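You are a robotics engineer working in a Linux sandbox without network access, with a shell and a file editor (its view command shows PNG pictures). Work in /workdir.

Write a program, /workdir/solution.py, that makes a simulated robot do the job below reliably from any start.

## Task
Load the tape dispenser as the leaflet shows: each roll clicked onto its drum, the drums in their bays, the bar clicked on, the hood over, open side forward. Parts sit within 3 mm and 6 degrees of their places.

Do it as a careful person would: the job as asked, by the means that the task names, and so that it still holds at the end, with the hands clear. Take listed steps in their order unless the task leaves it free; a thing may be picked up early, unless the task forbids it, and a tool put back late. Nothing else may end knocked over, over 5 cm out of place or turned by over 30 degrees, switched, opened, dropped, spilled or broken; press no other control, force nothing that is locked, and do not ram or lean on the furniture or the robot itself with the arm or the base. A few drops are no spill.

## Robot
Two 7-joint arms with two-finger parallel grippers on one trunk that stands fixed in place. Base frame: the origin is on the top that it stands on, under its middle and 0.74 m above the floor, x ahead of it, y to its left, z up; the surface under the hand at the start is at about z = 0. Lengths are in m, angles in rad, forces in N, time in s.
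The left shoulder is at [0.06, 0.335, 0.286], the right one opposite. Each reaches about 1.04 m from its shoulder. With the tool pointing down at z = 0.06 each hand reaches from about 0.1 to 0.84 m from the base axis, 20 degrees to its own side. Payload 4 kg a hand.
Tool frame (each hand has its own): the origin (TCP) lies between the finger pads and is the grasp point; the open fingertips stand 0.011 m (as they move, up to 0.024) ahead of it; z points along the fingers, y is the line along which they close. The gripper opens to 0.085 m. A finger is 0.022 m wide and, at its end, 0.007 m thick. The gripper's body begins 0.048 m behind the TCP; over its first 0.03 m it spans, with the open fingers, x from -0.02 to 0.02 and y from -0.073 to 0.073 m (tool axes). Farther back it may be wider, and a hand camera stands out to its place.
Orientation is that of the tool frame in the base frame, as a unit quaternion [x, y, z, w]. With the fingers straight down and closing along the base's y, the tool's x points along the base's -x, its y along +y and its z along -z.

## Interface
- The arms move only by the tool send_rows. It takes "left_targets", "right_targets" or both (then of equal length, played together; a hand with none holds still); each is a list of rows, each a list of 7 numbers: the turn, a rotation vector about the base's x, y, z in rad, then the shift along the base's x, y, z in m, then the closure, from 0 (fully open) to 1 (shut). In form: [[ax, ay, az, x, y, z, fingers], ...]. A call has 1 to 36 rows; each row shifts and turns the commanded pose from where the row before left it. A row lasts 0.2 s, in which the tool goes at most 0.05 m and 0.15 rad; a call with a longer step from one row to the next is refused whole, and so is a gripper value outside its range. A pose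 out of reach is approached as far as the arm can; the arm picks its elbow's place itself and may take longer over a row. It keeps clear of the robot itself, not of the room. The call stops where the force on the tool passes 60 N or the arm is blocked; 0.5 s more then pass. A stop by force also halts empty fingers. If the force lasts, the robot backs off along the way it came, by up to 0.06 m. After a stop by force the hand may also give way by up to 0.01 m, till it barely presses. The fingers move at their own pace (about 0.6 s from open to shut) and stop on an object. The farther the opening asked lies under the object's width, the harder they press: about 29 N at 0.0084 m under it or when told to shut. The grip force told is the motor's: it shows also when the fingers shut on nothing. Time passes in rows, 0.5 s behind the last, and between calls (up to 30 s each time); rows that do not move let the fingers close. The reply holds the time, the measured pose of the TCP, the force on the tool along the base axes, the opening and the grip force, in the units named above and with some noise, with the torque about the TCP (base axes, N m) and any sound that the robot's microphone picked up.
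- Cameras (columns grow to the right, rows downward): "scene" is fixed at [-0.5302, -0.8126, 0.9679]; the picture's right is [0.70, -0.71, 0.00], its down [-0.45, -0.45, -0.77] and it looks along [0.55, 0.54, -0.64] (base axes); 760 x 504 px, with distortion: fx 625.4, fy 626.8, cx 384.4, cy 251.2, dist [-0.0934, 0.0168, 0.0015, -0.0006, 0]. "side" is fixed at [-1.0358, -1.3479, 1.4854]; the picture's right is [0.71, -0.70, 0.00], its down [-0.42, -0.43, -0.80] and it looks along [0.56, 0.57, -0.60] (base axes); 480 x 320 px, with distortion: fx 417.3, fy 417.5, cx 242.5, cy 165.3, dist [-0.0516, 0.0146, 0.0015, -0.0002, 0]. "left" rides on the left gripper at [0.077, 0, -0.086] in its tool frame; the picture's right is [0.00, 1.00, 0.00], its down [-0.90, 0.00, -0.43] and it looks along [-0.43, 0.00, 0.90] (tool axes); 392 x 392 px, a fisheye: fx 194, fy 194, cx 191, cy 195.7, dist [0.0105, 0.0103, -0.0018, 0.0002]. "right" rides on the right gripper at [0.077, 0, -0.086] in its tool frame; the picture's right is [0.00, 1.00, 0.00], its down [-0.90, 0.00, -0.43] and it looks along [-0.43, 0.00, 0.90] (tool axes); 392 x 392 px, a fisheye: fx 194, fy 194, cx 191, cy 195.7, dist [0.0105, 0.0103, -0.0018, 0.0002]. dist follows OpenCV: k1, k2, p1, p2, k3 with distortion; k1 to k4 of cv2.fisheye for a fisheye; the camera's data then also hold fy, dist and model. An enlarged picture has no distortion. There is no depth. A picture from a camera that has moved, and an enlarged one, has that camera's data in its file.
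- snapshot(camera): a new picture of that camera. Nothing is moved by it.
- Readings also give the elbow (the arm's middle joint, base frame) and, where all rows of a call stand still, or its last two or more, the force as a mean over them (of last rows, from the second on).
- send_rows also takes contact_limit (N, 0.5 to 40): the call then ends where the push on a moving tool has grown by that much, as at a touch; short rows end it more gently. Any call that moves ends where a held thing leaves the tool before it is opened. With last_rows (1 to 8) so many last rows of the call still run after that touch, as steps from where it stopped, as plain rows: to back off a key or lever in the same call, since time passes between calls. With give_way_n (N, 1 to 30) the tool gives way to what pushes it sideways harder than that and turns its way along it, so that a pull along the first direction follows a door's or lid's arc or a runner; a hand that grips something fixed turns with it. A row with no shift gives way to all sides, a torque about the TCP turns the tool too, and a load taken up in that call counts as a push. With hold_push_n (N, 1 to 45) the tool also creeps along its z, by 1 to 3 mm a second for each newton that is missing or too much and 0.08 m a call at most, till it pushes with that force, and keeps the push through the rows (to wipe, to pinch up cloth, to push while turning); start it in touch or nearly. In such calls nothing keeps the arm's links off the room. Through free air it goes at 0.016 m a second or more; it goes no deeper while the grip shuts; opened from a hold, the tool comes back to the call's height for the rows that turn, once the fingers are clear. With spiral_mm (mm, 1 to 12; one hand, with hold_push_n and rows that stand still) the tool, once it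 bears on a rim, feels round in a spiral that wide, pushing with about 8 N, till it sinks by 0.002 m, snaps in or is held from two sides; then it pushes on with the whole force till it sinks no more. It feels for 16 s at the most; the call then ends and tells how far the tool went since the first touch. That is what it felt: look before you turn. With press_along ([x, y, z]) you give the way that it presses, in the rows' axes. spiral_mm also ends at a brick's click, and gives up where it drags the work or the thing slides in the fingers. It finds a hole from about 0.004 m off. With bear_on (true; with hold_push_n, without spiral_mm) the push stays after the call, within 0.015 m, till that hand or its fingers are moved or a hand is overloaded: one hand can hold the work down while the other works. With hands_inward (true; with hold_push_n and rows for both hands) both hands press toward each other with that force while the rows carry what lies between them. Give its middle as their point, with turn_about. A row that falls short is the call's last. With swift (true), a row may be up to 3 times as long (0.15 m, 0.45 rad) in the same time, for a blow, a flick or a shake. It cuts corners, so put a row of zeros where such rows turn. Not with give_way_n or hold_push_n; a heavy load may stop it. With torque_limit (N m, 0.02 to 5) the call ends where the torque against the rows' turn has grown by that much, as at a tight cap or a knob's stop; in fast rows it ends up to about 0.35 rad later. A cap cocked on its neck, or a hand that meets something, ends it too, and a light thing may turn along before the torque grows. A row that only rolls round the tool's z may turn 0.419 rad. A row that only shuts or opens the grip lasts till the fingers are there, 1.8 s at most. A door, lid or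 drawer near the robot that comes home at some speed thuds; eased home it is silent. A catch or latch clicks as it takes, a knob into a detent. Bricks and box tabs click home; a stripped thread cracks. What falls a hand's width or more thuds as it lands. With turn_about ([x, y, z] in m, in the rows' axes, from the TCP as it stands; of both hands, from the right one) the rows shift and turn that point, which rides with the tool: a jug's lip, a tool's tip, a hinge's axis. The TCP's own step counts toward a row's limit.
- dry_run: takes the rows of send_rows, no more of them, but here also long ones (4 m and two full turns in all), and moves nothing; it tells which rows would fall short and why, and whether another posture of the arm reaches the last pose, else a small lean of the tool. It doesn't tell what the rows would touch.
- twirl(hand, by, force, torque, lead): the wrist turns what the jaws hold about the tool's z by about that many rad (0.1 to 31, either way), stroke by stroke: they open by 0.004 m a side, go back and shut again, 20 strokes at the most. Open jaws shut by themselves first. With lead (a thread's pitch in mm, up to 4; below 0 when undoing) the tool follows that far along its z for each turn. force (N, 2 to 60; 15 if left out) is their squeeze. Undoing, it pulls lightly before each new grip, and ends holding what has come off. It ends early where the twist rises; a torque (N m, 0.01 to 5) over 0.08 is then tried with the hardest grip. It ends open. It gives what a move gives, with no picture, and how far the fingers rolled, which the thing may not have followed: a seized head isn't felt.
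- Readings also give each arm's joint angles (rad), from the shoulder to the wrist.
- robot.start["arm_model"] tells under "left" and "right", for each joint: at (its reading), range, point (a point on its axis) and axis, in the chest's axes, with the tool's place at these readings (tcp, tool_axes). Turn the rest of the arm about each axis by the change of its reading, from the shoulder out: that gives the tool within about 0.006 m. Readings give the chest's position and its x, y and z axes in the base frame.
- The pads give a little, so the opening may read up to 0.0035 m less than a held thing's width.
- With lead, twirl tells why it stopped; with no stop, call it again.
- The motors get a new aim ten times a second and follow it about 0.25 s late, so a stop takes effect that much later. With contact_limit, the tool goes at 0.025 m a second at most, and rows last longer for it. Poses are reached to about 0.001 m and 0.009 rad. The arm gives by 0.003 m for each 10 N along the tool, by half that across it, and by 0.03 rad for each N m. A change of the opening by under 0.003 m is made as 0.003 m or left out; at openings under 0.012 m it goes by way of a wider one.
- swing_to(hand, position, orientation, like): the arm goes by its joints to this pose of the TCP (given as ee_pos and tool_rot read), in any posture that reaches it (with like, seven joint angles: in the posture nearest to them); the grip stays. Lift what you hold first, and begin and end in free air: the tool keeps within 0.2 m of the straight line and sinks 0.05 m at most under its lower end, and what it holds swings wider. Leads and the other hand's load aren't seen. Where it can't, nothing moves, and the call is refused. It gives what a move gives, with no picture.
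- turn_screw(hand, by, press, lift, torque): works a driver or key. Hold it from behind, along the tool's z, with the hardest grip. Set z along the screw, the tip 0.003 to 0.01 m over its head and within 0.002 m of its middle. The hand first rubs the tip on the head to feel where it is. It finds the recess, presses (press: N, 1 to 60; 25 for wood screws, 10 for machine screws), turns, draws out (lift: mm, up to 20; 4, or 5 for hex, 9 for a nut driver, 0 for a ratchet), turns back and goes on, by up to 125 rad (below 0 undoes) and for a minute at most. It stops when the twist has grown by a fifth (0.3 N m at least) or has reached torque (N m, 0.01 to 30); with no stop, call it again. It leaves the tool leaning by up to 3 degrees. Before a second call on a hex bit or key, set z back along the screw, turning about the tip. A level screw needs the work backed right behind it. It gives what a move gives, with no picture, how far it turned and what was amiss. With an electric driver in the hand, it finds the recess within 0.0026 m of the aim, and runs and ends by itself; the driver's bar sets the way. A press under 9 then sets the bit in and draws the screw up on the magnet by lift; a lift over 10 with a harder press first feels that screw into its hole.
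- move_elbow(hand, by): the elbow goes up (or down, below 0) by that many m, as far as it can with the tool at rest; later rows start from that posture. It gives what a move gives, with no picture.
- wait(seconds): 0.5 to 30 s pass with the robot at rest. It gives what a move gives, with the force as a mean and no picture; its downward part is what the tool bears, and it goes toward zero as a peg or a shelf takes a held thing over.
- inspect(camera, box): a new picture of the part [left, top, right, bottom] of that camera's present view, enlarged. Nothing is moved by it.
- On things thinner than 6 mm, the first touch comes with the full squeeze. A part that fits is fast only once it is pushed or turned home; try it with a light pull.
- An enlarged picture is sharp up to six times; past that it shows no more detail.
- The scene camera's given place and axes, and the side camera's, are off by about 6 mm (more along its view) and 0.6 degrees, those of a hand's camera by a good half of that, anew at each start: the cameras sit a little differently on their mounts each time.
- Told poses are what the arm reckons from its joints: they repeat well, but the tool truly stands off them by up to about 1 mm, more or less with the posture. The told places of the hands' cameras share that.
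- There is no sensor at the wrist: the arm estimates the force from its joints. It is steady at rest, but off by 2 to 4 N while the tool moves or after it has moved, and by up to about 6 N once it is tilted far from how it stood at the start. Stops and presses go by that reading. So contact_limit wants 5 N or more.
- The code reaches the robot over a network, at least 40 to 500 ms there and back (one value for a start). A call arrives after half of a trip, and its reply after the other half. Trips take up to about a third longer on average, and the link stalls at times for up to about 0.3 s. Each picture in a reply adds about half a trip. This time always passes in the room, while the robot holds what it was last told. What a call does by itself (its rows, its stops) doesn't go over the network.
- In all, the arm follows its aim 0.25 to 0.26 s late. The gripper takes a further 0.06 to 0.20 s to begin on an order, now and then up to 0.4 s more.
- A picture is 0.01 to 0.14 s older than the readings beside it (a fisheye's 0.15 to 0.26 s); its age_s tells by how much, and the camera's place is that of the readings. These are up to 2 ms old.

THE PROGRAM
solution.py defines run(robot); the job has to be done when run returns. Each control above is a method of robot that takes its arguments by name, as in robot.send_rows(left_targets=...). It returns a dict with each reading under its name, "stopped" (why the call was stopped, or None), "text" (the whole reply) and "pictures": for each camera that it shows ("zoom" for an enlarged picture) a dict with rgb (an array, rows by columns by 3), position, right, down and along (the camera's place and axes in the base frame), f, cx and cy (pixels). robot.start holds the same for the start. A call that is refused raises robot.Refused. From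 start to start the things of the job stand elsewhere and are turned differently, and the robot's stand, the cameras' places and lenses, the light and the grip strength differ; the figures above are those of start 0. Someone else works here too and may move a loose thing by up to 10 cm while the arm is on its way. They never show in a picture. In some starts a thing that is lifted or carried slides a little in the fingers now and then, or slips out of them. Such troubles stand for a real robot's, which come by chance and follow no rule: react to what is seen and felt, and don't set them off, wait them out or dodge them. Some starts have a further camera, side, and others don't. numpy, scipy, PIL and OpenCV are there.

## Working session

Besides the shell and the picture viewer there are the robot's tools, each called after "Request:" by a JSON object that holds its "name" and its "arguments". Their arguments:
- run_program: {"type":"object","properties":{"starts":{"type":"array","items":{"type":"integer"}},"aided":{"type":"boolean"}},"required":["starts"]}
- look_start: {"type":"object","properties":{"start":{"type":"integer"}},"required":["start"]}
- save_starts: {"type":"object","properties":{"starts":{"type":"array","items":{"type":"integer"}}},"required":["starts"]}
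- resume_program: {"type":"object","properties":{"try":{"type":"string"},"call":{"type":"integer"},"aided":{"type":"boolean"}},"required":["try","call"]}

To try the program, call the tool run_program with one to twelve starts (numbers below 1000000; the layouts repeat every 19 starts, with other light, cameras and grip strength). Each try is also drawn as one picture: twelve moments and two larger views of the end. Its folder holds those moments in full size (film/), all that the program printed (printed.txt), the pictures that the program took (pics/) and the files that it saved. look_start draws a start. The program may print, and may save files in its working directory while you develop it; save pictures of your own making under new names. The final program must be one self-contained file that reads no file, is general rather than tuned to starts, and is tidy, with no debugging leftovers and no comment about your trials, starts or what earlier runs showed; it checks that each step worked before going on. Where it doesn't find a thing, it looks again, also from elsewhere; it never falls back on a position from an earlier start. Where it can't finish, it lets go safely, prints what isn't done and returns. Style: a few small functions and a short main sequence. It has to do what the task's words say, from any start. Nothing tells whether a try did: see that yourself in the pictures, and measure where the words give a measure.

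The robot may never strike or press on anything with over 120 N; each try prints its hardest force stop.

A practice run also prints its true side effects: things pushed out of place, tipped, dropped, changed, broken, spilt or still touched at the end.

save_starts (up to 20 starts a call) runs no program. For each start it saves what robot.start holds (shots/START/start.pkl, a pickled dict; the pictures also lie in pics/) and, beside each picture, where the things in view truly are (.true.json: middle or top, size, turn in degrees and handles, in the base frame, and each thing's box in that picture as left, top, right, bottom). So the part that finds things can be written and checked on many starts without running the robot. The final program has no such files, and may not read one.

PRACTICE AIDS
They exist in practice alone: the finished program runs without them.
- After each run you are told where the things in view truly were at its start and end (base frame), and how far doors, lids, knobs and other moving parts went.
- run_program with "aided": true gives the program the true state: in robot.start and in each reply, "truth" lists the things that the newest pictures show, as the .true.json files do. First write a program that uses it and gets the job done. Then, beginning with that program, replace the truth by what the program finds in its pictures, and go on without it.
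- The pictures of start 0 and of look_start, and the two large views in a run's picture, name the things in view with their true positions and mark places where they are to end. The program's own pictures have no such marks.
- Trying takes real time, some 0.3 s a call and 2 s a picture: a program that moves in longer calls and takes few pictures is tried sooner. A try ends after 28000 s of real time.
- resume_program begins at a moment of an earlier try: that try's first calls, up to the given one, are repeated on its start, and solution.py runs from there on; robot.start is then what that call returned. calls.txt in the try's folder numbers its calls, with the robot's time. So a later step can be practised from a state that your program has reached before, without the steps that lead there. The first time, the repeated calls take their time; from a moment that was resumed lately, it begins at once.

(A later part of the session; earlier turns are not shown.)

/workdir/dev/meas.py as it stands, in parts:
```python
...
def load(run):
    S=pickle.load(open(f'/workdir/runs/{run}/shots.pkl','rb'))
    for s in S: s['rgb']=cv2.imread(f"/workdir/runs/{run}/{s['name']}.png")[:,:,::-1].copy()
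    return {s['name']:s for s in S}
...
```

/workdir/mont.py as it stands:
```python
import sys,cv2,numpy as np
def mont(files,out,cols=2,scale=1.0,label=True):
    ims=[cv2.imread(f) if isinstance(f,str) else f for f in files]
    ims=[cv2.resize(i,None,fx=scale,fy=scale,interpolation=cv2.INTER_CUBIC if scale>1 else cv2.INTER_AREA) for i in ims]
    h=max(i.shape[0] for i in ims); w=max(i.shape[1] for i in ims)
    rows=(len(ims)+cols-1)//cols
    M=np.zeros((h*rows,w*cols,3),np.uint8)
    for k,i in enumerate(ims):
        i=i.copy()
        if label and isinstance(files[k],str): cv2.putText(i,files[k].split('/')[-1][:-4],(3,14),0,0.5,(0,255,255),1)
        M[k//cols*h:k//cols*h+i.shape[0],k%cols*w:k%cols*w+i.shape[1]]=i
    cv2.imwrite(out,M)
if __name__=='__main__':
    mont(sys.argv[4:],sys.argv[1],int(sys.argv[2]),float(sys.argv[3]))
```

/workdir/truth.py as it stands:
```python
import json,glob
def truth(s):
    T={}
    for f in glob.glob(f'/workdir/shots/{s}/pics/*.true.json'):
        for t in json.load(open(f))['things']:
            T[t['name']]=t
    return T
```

View /workdir/view/a.png

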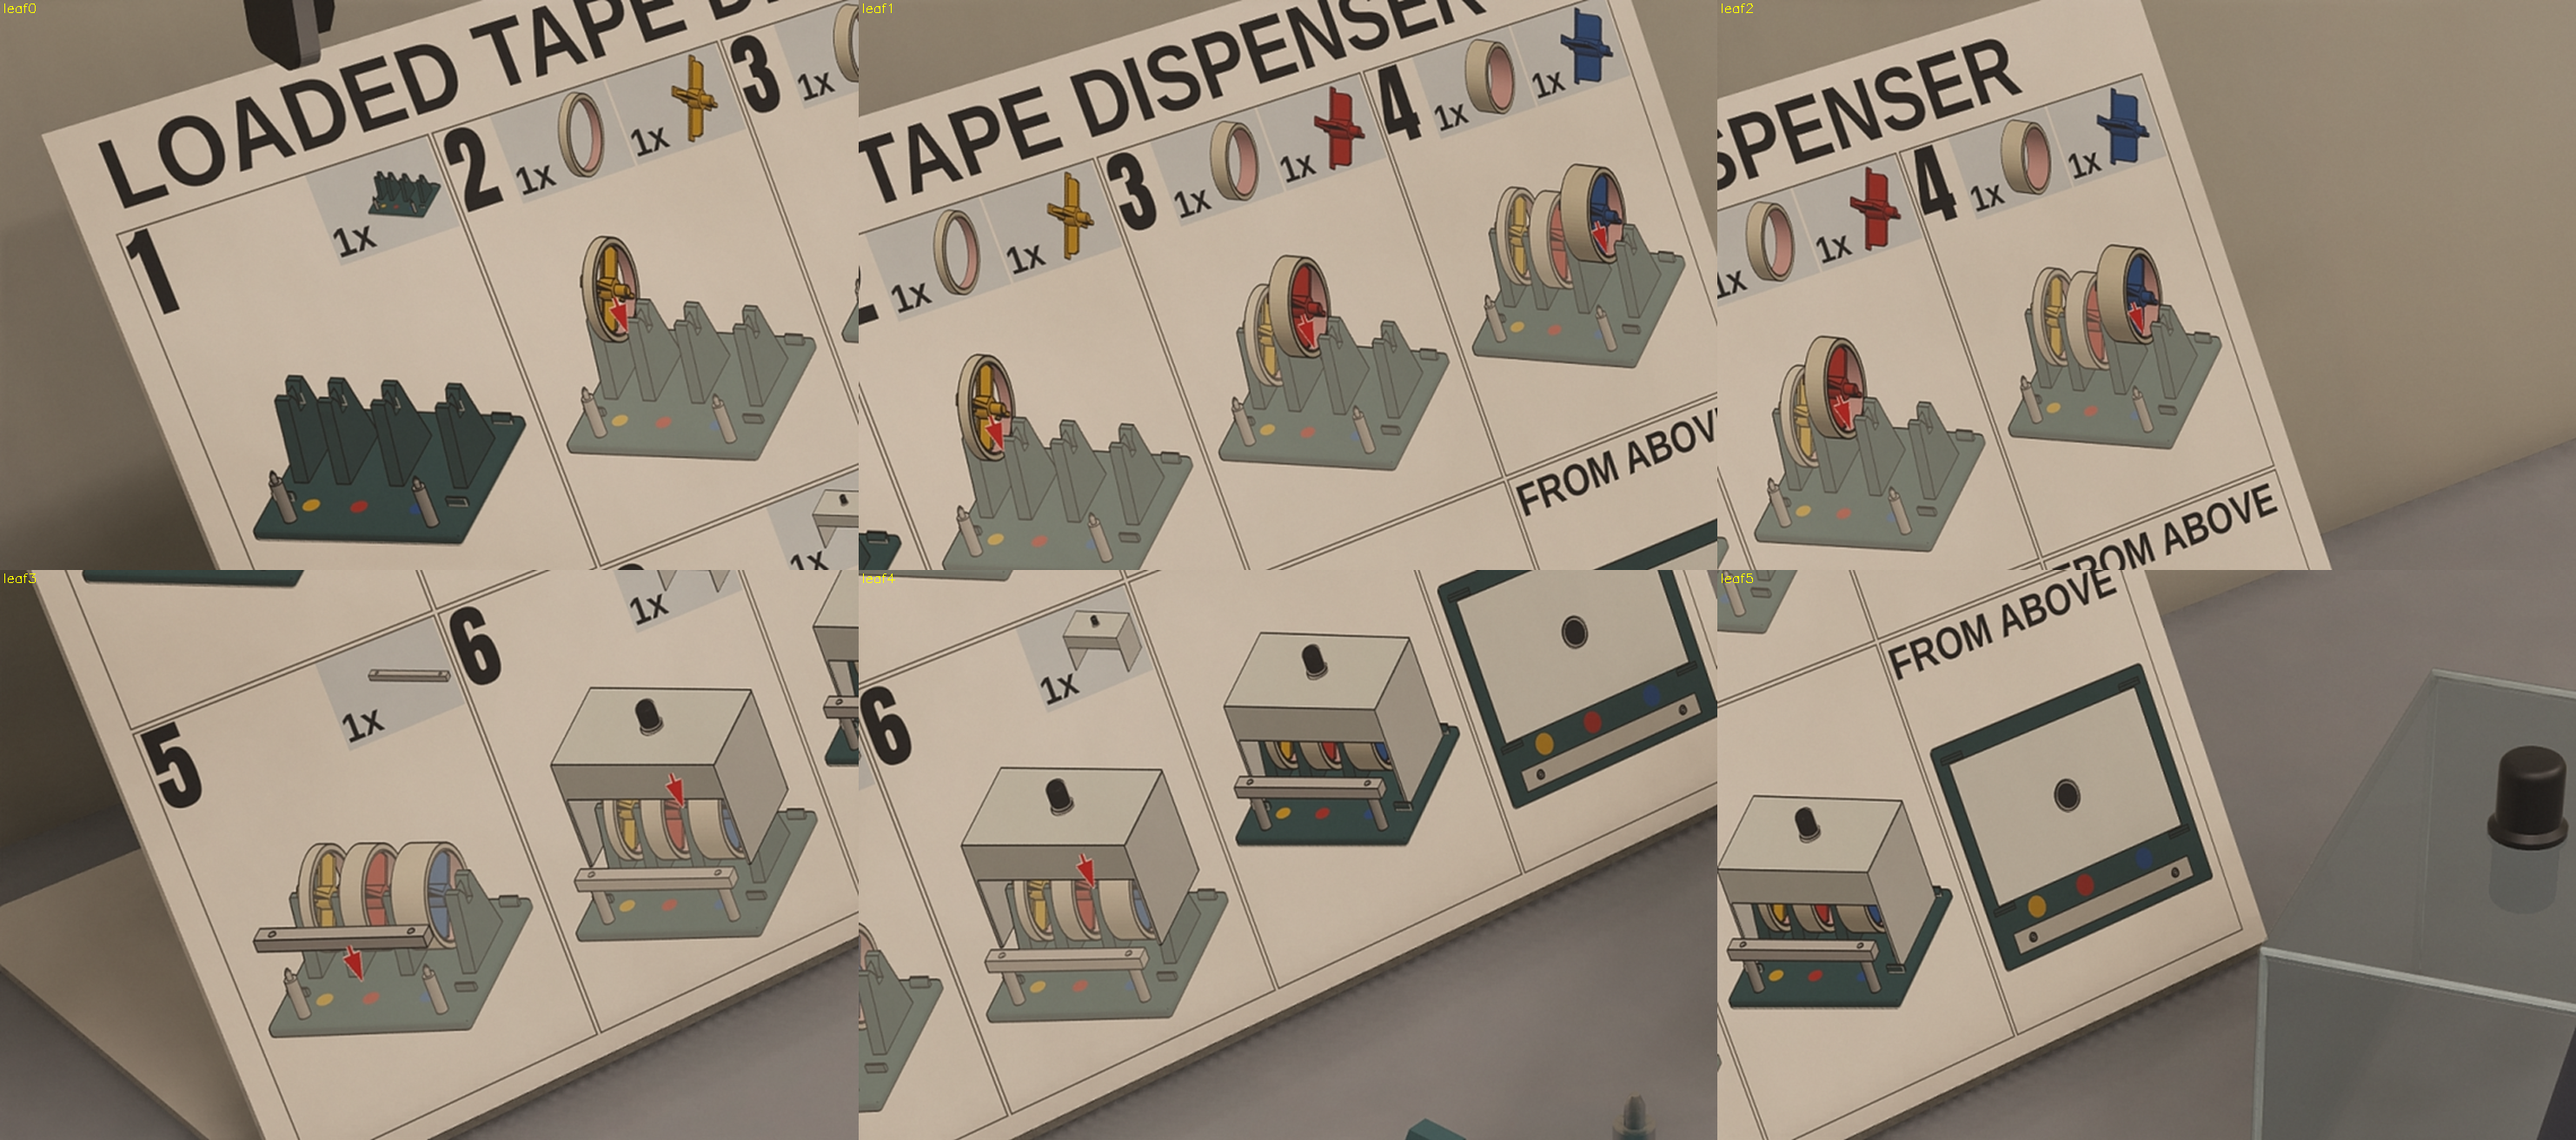

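View /workdir/view/s0.png

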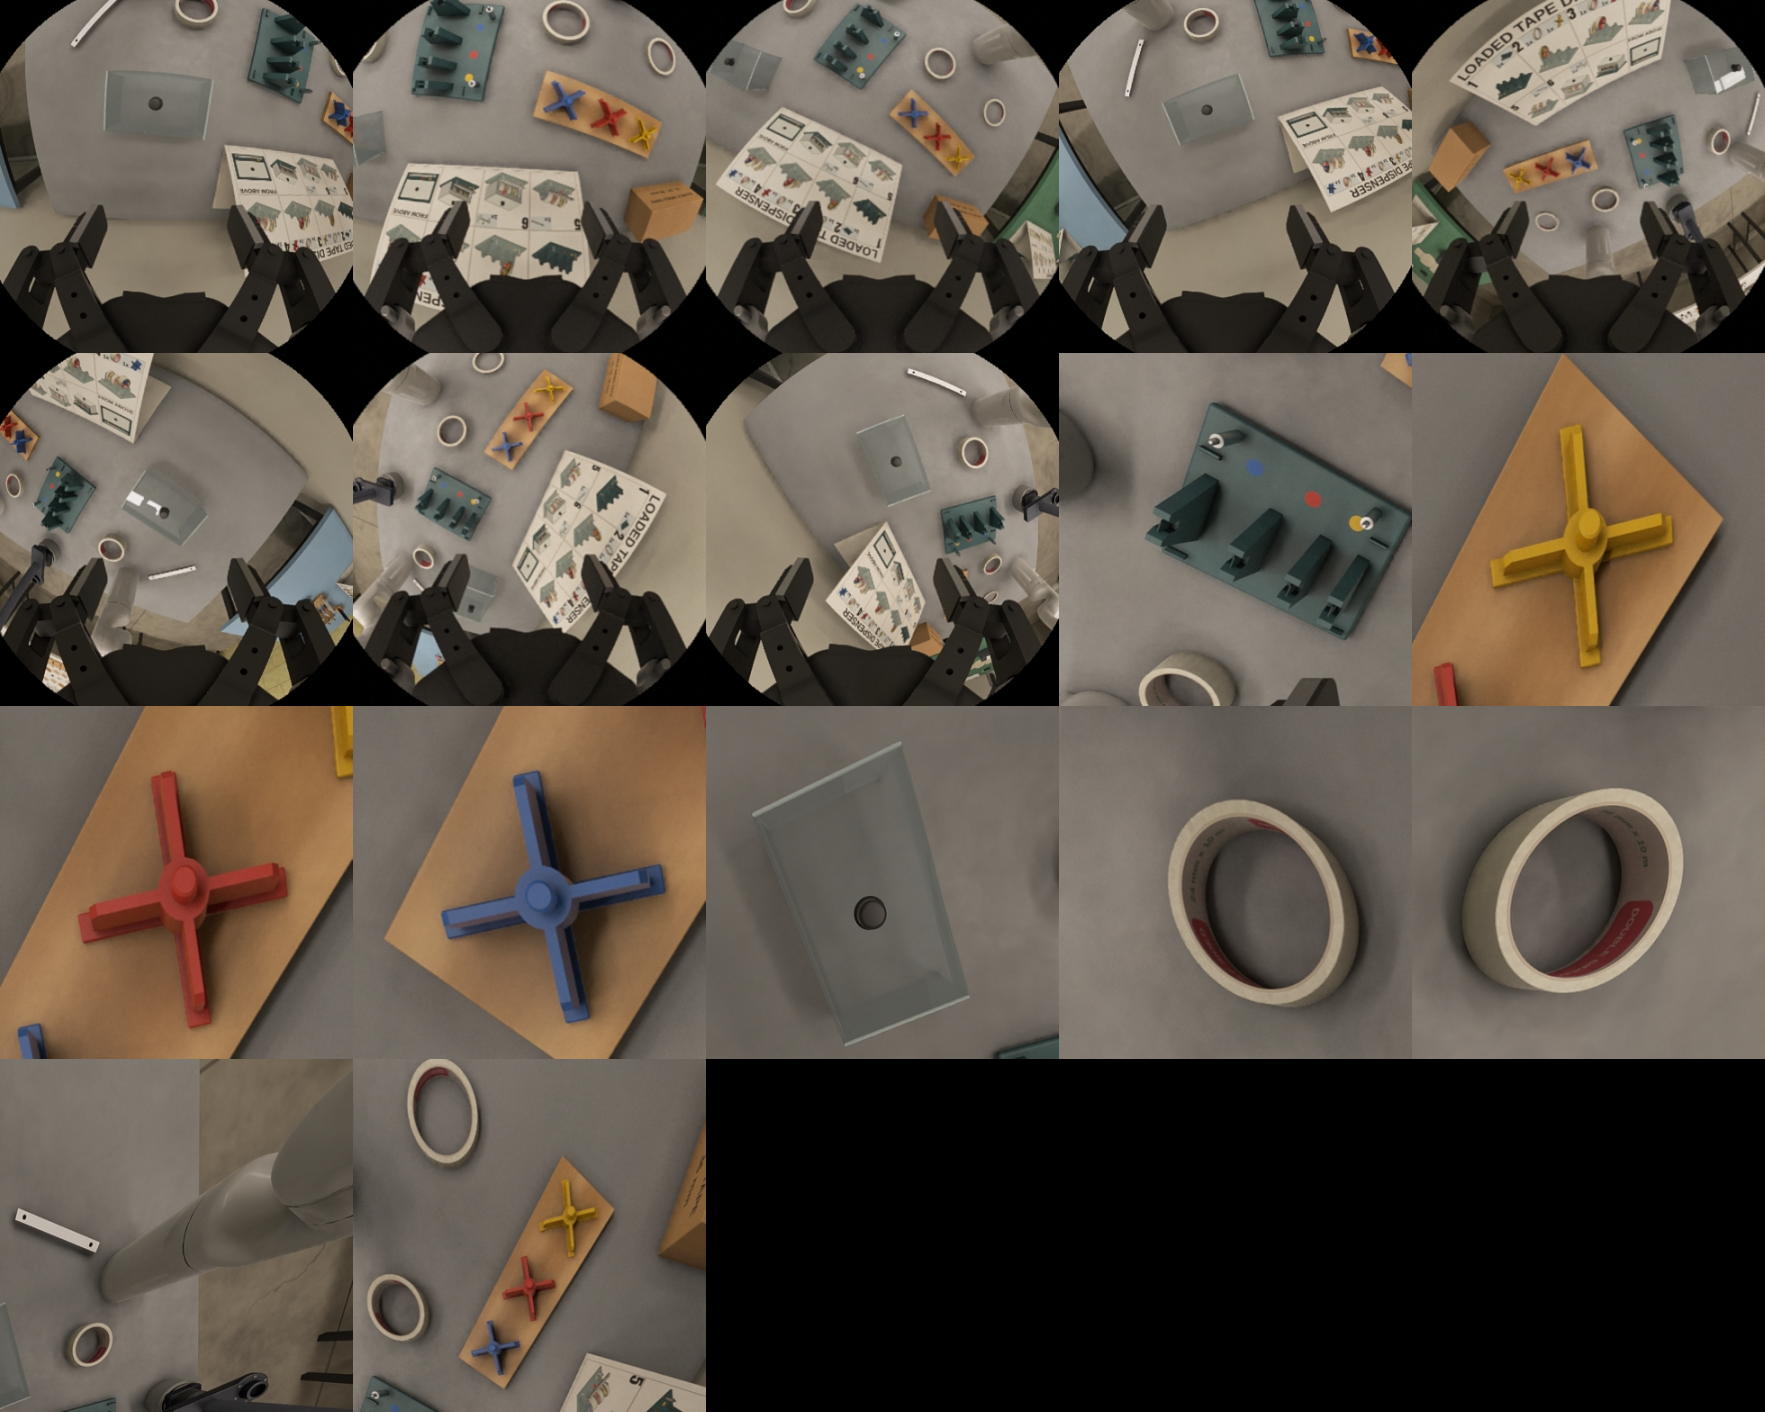

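View /workdir/view/s7.png

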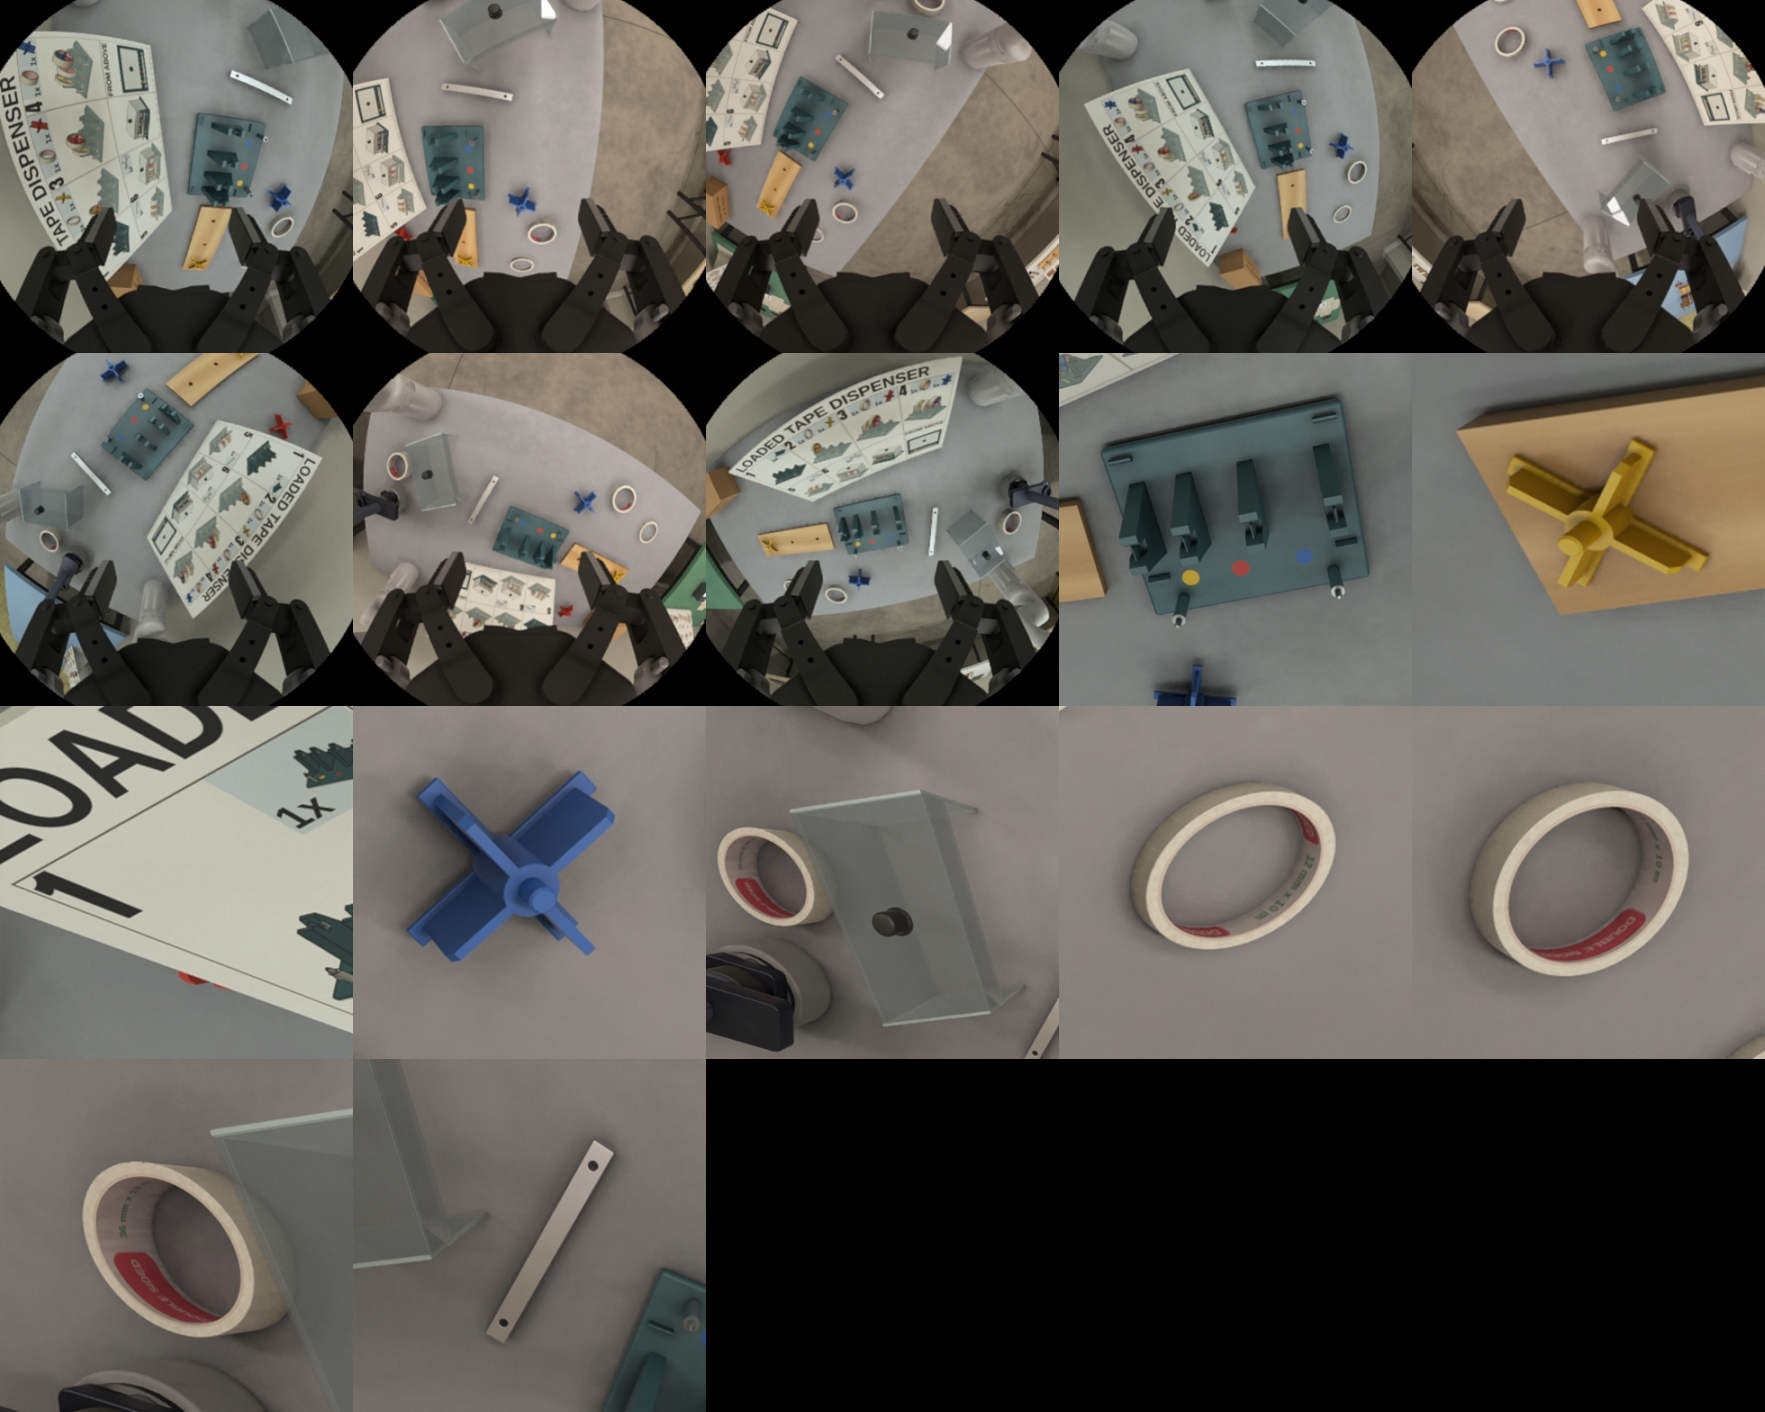

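```bash
cd /workdir && cat > dev/lay.py <<'E'
import sys; sys.path.insert(0,'/workdir')
from truth import truth
import numpy as np,cv2,pickle
ims=[]
col={'dispenser':(120,110,0),'yellow':(0,220,220),'red':(0,0,220),'blue':(220,60,0),'hood':(200,200,200),'roll':(150,200,230),'bar':(255,255,255),'leaflet':(200,150,200),'board':(40,120,200),'carton':(20,70,130)}
for s in range(19):
    T=truth(s); im=np.full((340,420,3),50,np.uint8); k=260
    px=lambda p:np.stack([210-p[...,1]*k,290-p[...,0]*k],-1).round().astype(np.int32)
    st=pickle.load(open(f'/workdir/shots/{s}/start.pkl','rb'))
    for y in(0.33,-0.33): cv2.circle(im,tuple(px(np.array([0.06,y]))),12,(255,255,255),1)
    cv2.circle(im,tuple(px(np.array([0.0,0]))),12,(0,0,0),-1)
    for n,t in sorted(T.items(),key=lambda x:'board' not in x[0]):
        c=[v for kk,v in col.items() if kk in n]; c=c[0] if c else (0,255,0)
        a=np.radians(t['yaw']); R=np.array([[np.cos(a),-np.sin(a)],[np.sin(a),np.cos(a)]]); h=np.array(t['size'][:2])/2; p=np.array(t['centre'][:2])
        if 'roll' in n: cv2.circle(im,tuple(px(p)),int(0.045*k),c,int(round(t['size'][2]/0.012)))
        elif 'drum' in n: cv2.circle(im,tuple(px(p)),int(0.03*k),c,-1)
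        else:
            P=px(p+(np.array([[-1,-1],[1,-1],[1,1],[-1,1]])*h)@R.T); cv2.fillPoly(im,[P],c); cv2.line(im,tuple(P[0]),tuple(P[1]),(0,255,0),2)
    for h in('left','right'): cv2.drawMarker(im,tuple(px(np.array(st[h+'_ee_pos']))),(0,0,255),0,8)
    cv2.putText(im,str(s),(5,20),0,0.7,(0,255,255),2); cv2.rectangle(im,(0,0),(419,339),(0,0,0),1); ims.append(im)
ims.append(ims[0]*0)
cv2.imwrite('/workdir/view/lay.png',np.vstack([np.hstack(ims[i:i+4]) for i in range(0,20,4)]))
E
python3 dev/lay.py
```

```text
(no output)
```

View /workdir/view/lay.png

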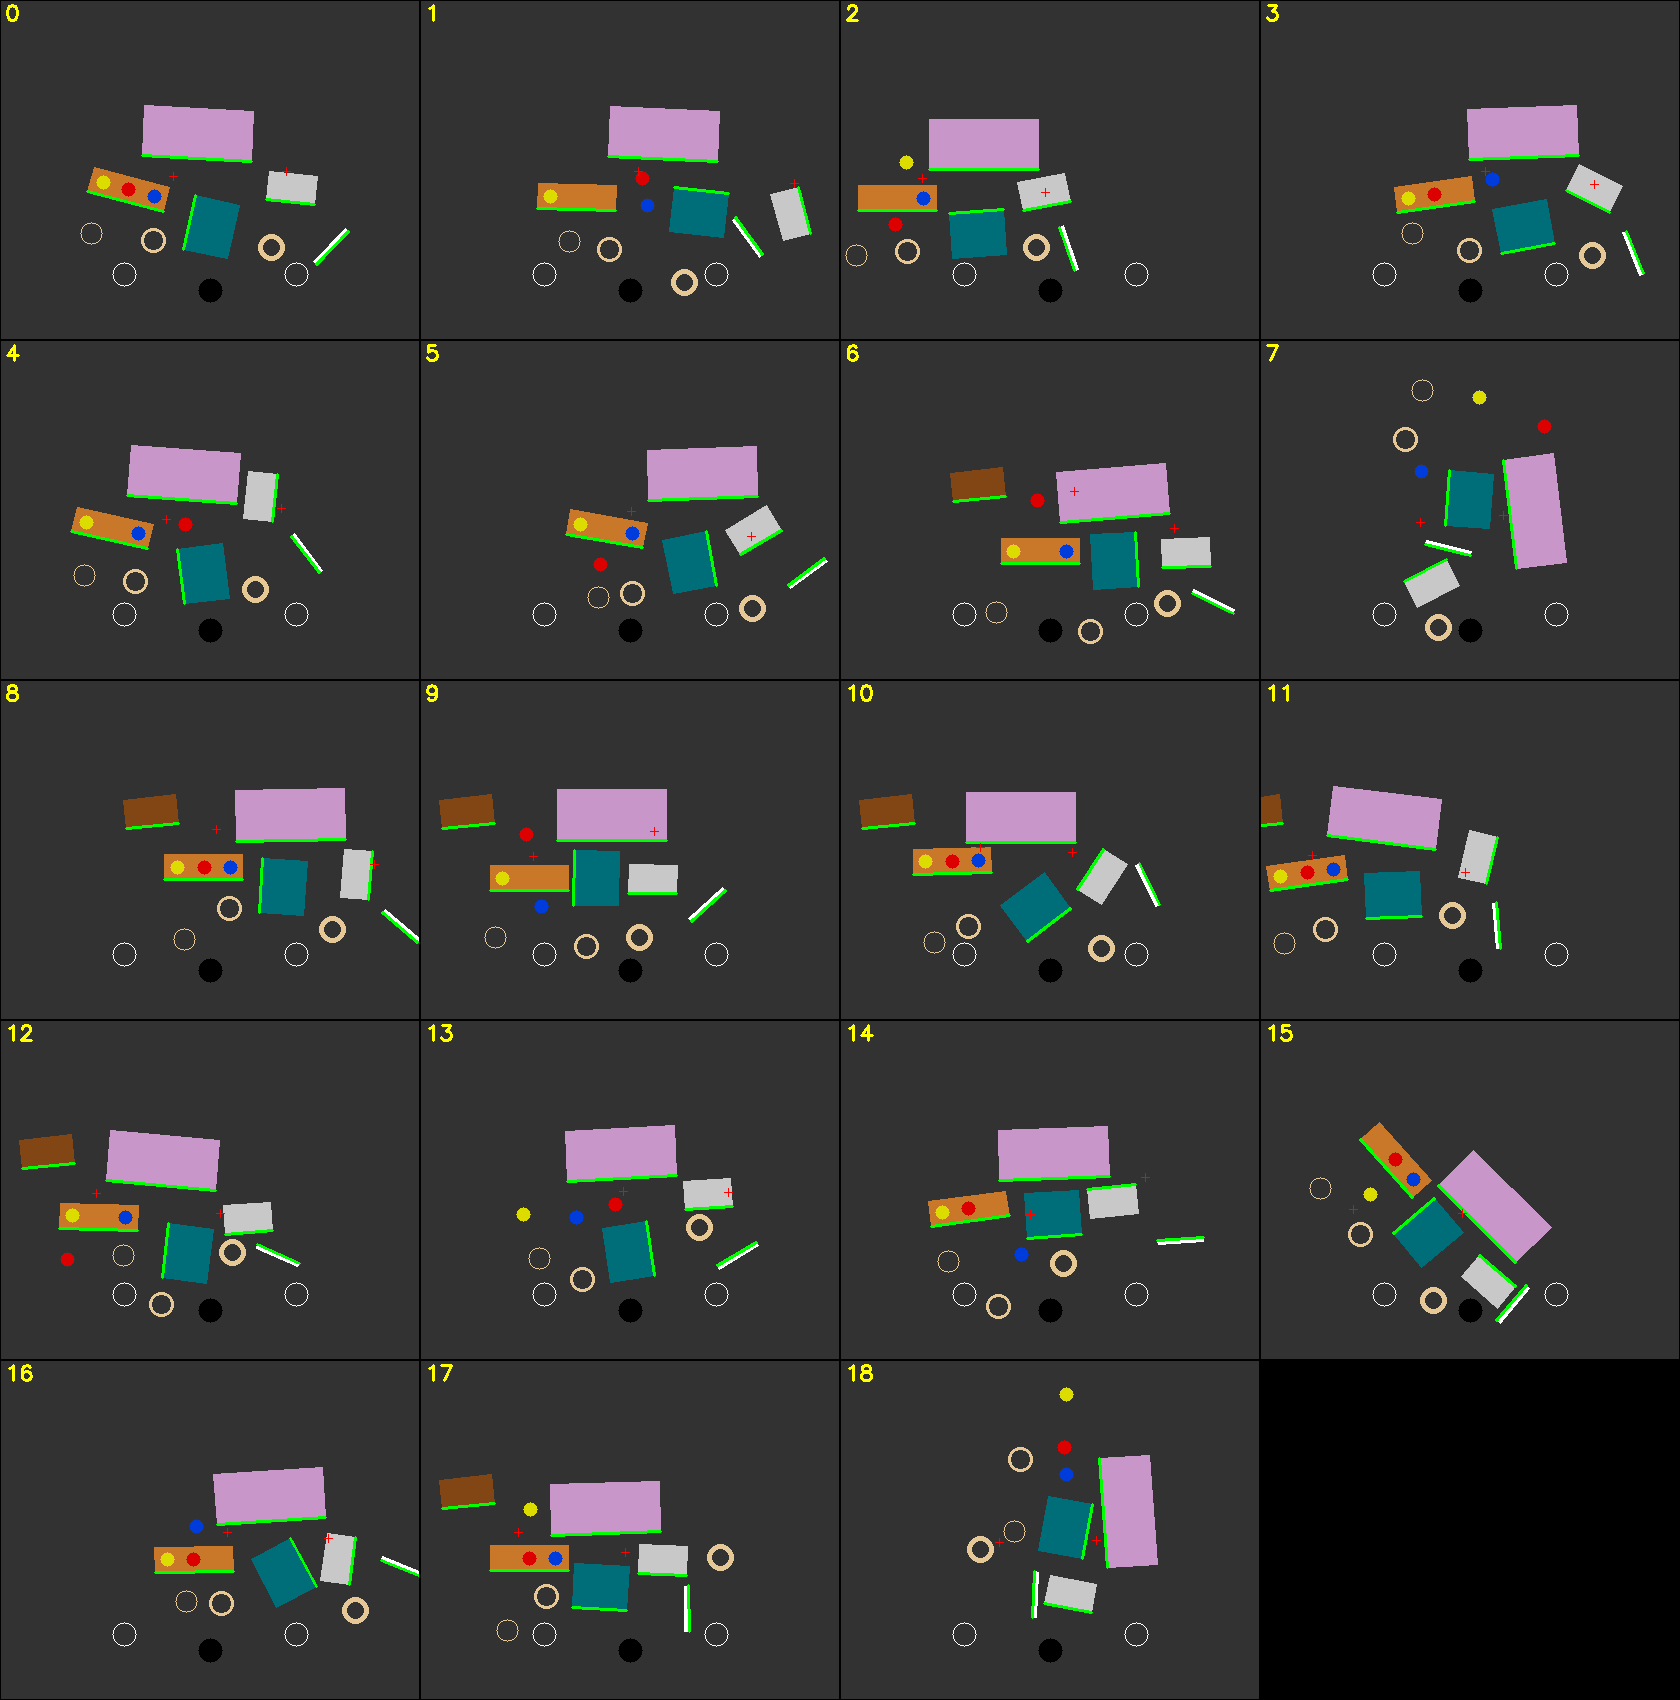

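```bash
cd /workdir && python3 - <<'E'
import pickle,numpy as np,cv2
from mont import mont
ims=[]
for s in (7,15,18,2,8,13):
    st=pickle.load(open(f'shots/{s}/start.pkl','rb')); P=st['pictures']['scene']
    ims.append(P['rgb'][:,:,::-1].copy()); print(s,np.round(P['position'],2),P['model'],P['dist'],st['pictures']['left']['model'],list(st['pictures']))
mont(ims,'view/a.png',3,0.85)
E
```

```text
7 [1.24 0.68 1.15] radial [-0.0934  0.0168  0.0015 -0.0006  0.    ] fisheye ['scene', 'right', 'left', 'side']
15 [-1.03 -0.09  1.38] radial [-0.0934  0.0168  0.0015 -0.0006  0.    ] fisheye ['scene', 'right', 'left', 'side']
18 [0.96 0.46 0.97] radial [-0.0934  0.0168  0.0015 -0.0006  0.    ] fisheye ['scene', 'right', 'left', 'side']
2 [-0.62  1.2   1.41] radial [-0.0934  0.0168  0.0015 -0.0006  0.    ] fisheye ['scene', 'right', 'left', 'side']
8 [0.03 0.33 0.92] radial [-0.0934  0.0168  0.0015 -0.0006  0.    ] fisheye ['scene', 'right', 'left', 'side']
13 [0.31 0.59 0.92] radial [-0.0934  0.0168  0.0015 -0.0006  0.    ] fisheye ['scene', 'right', 'left', 'side']
```

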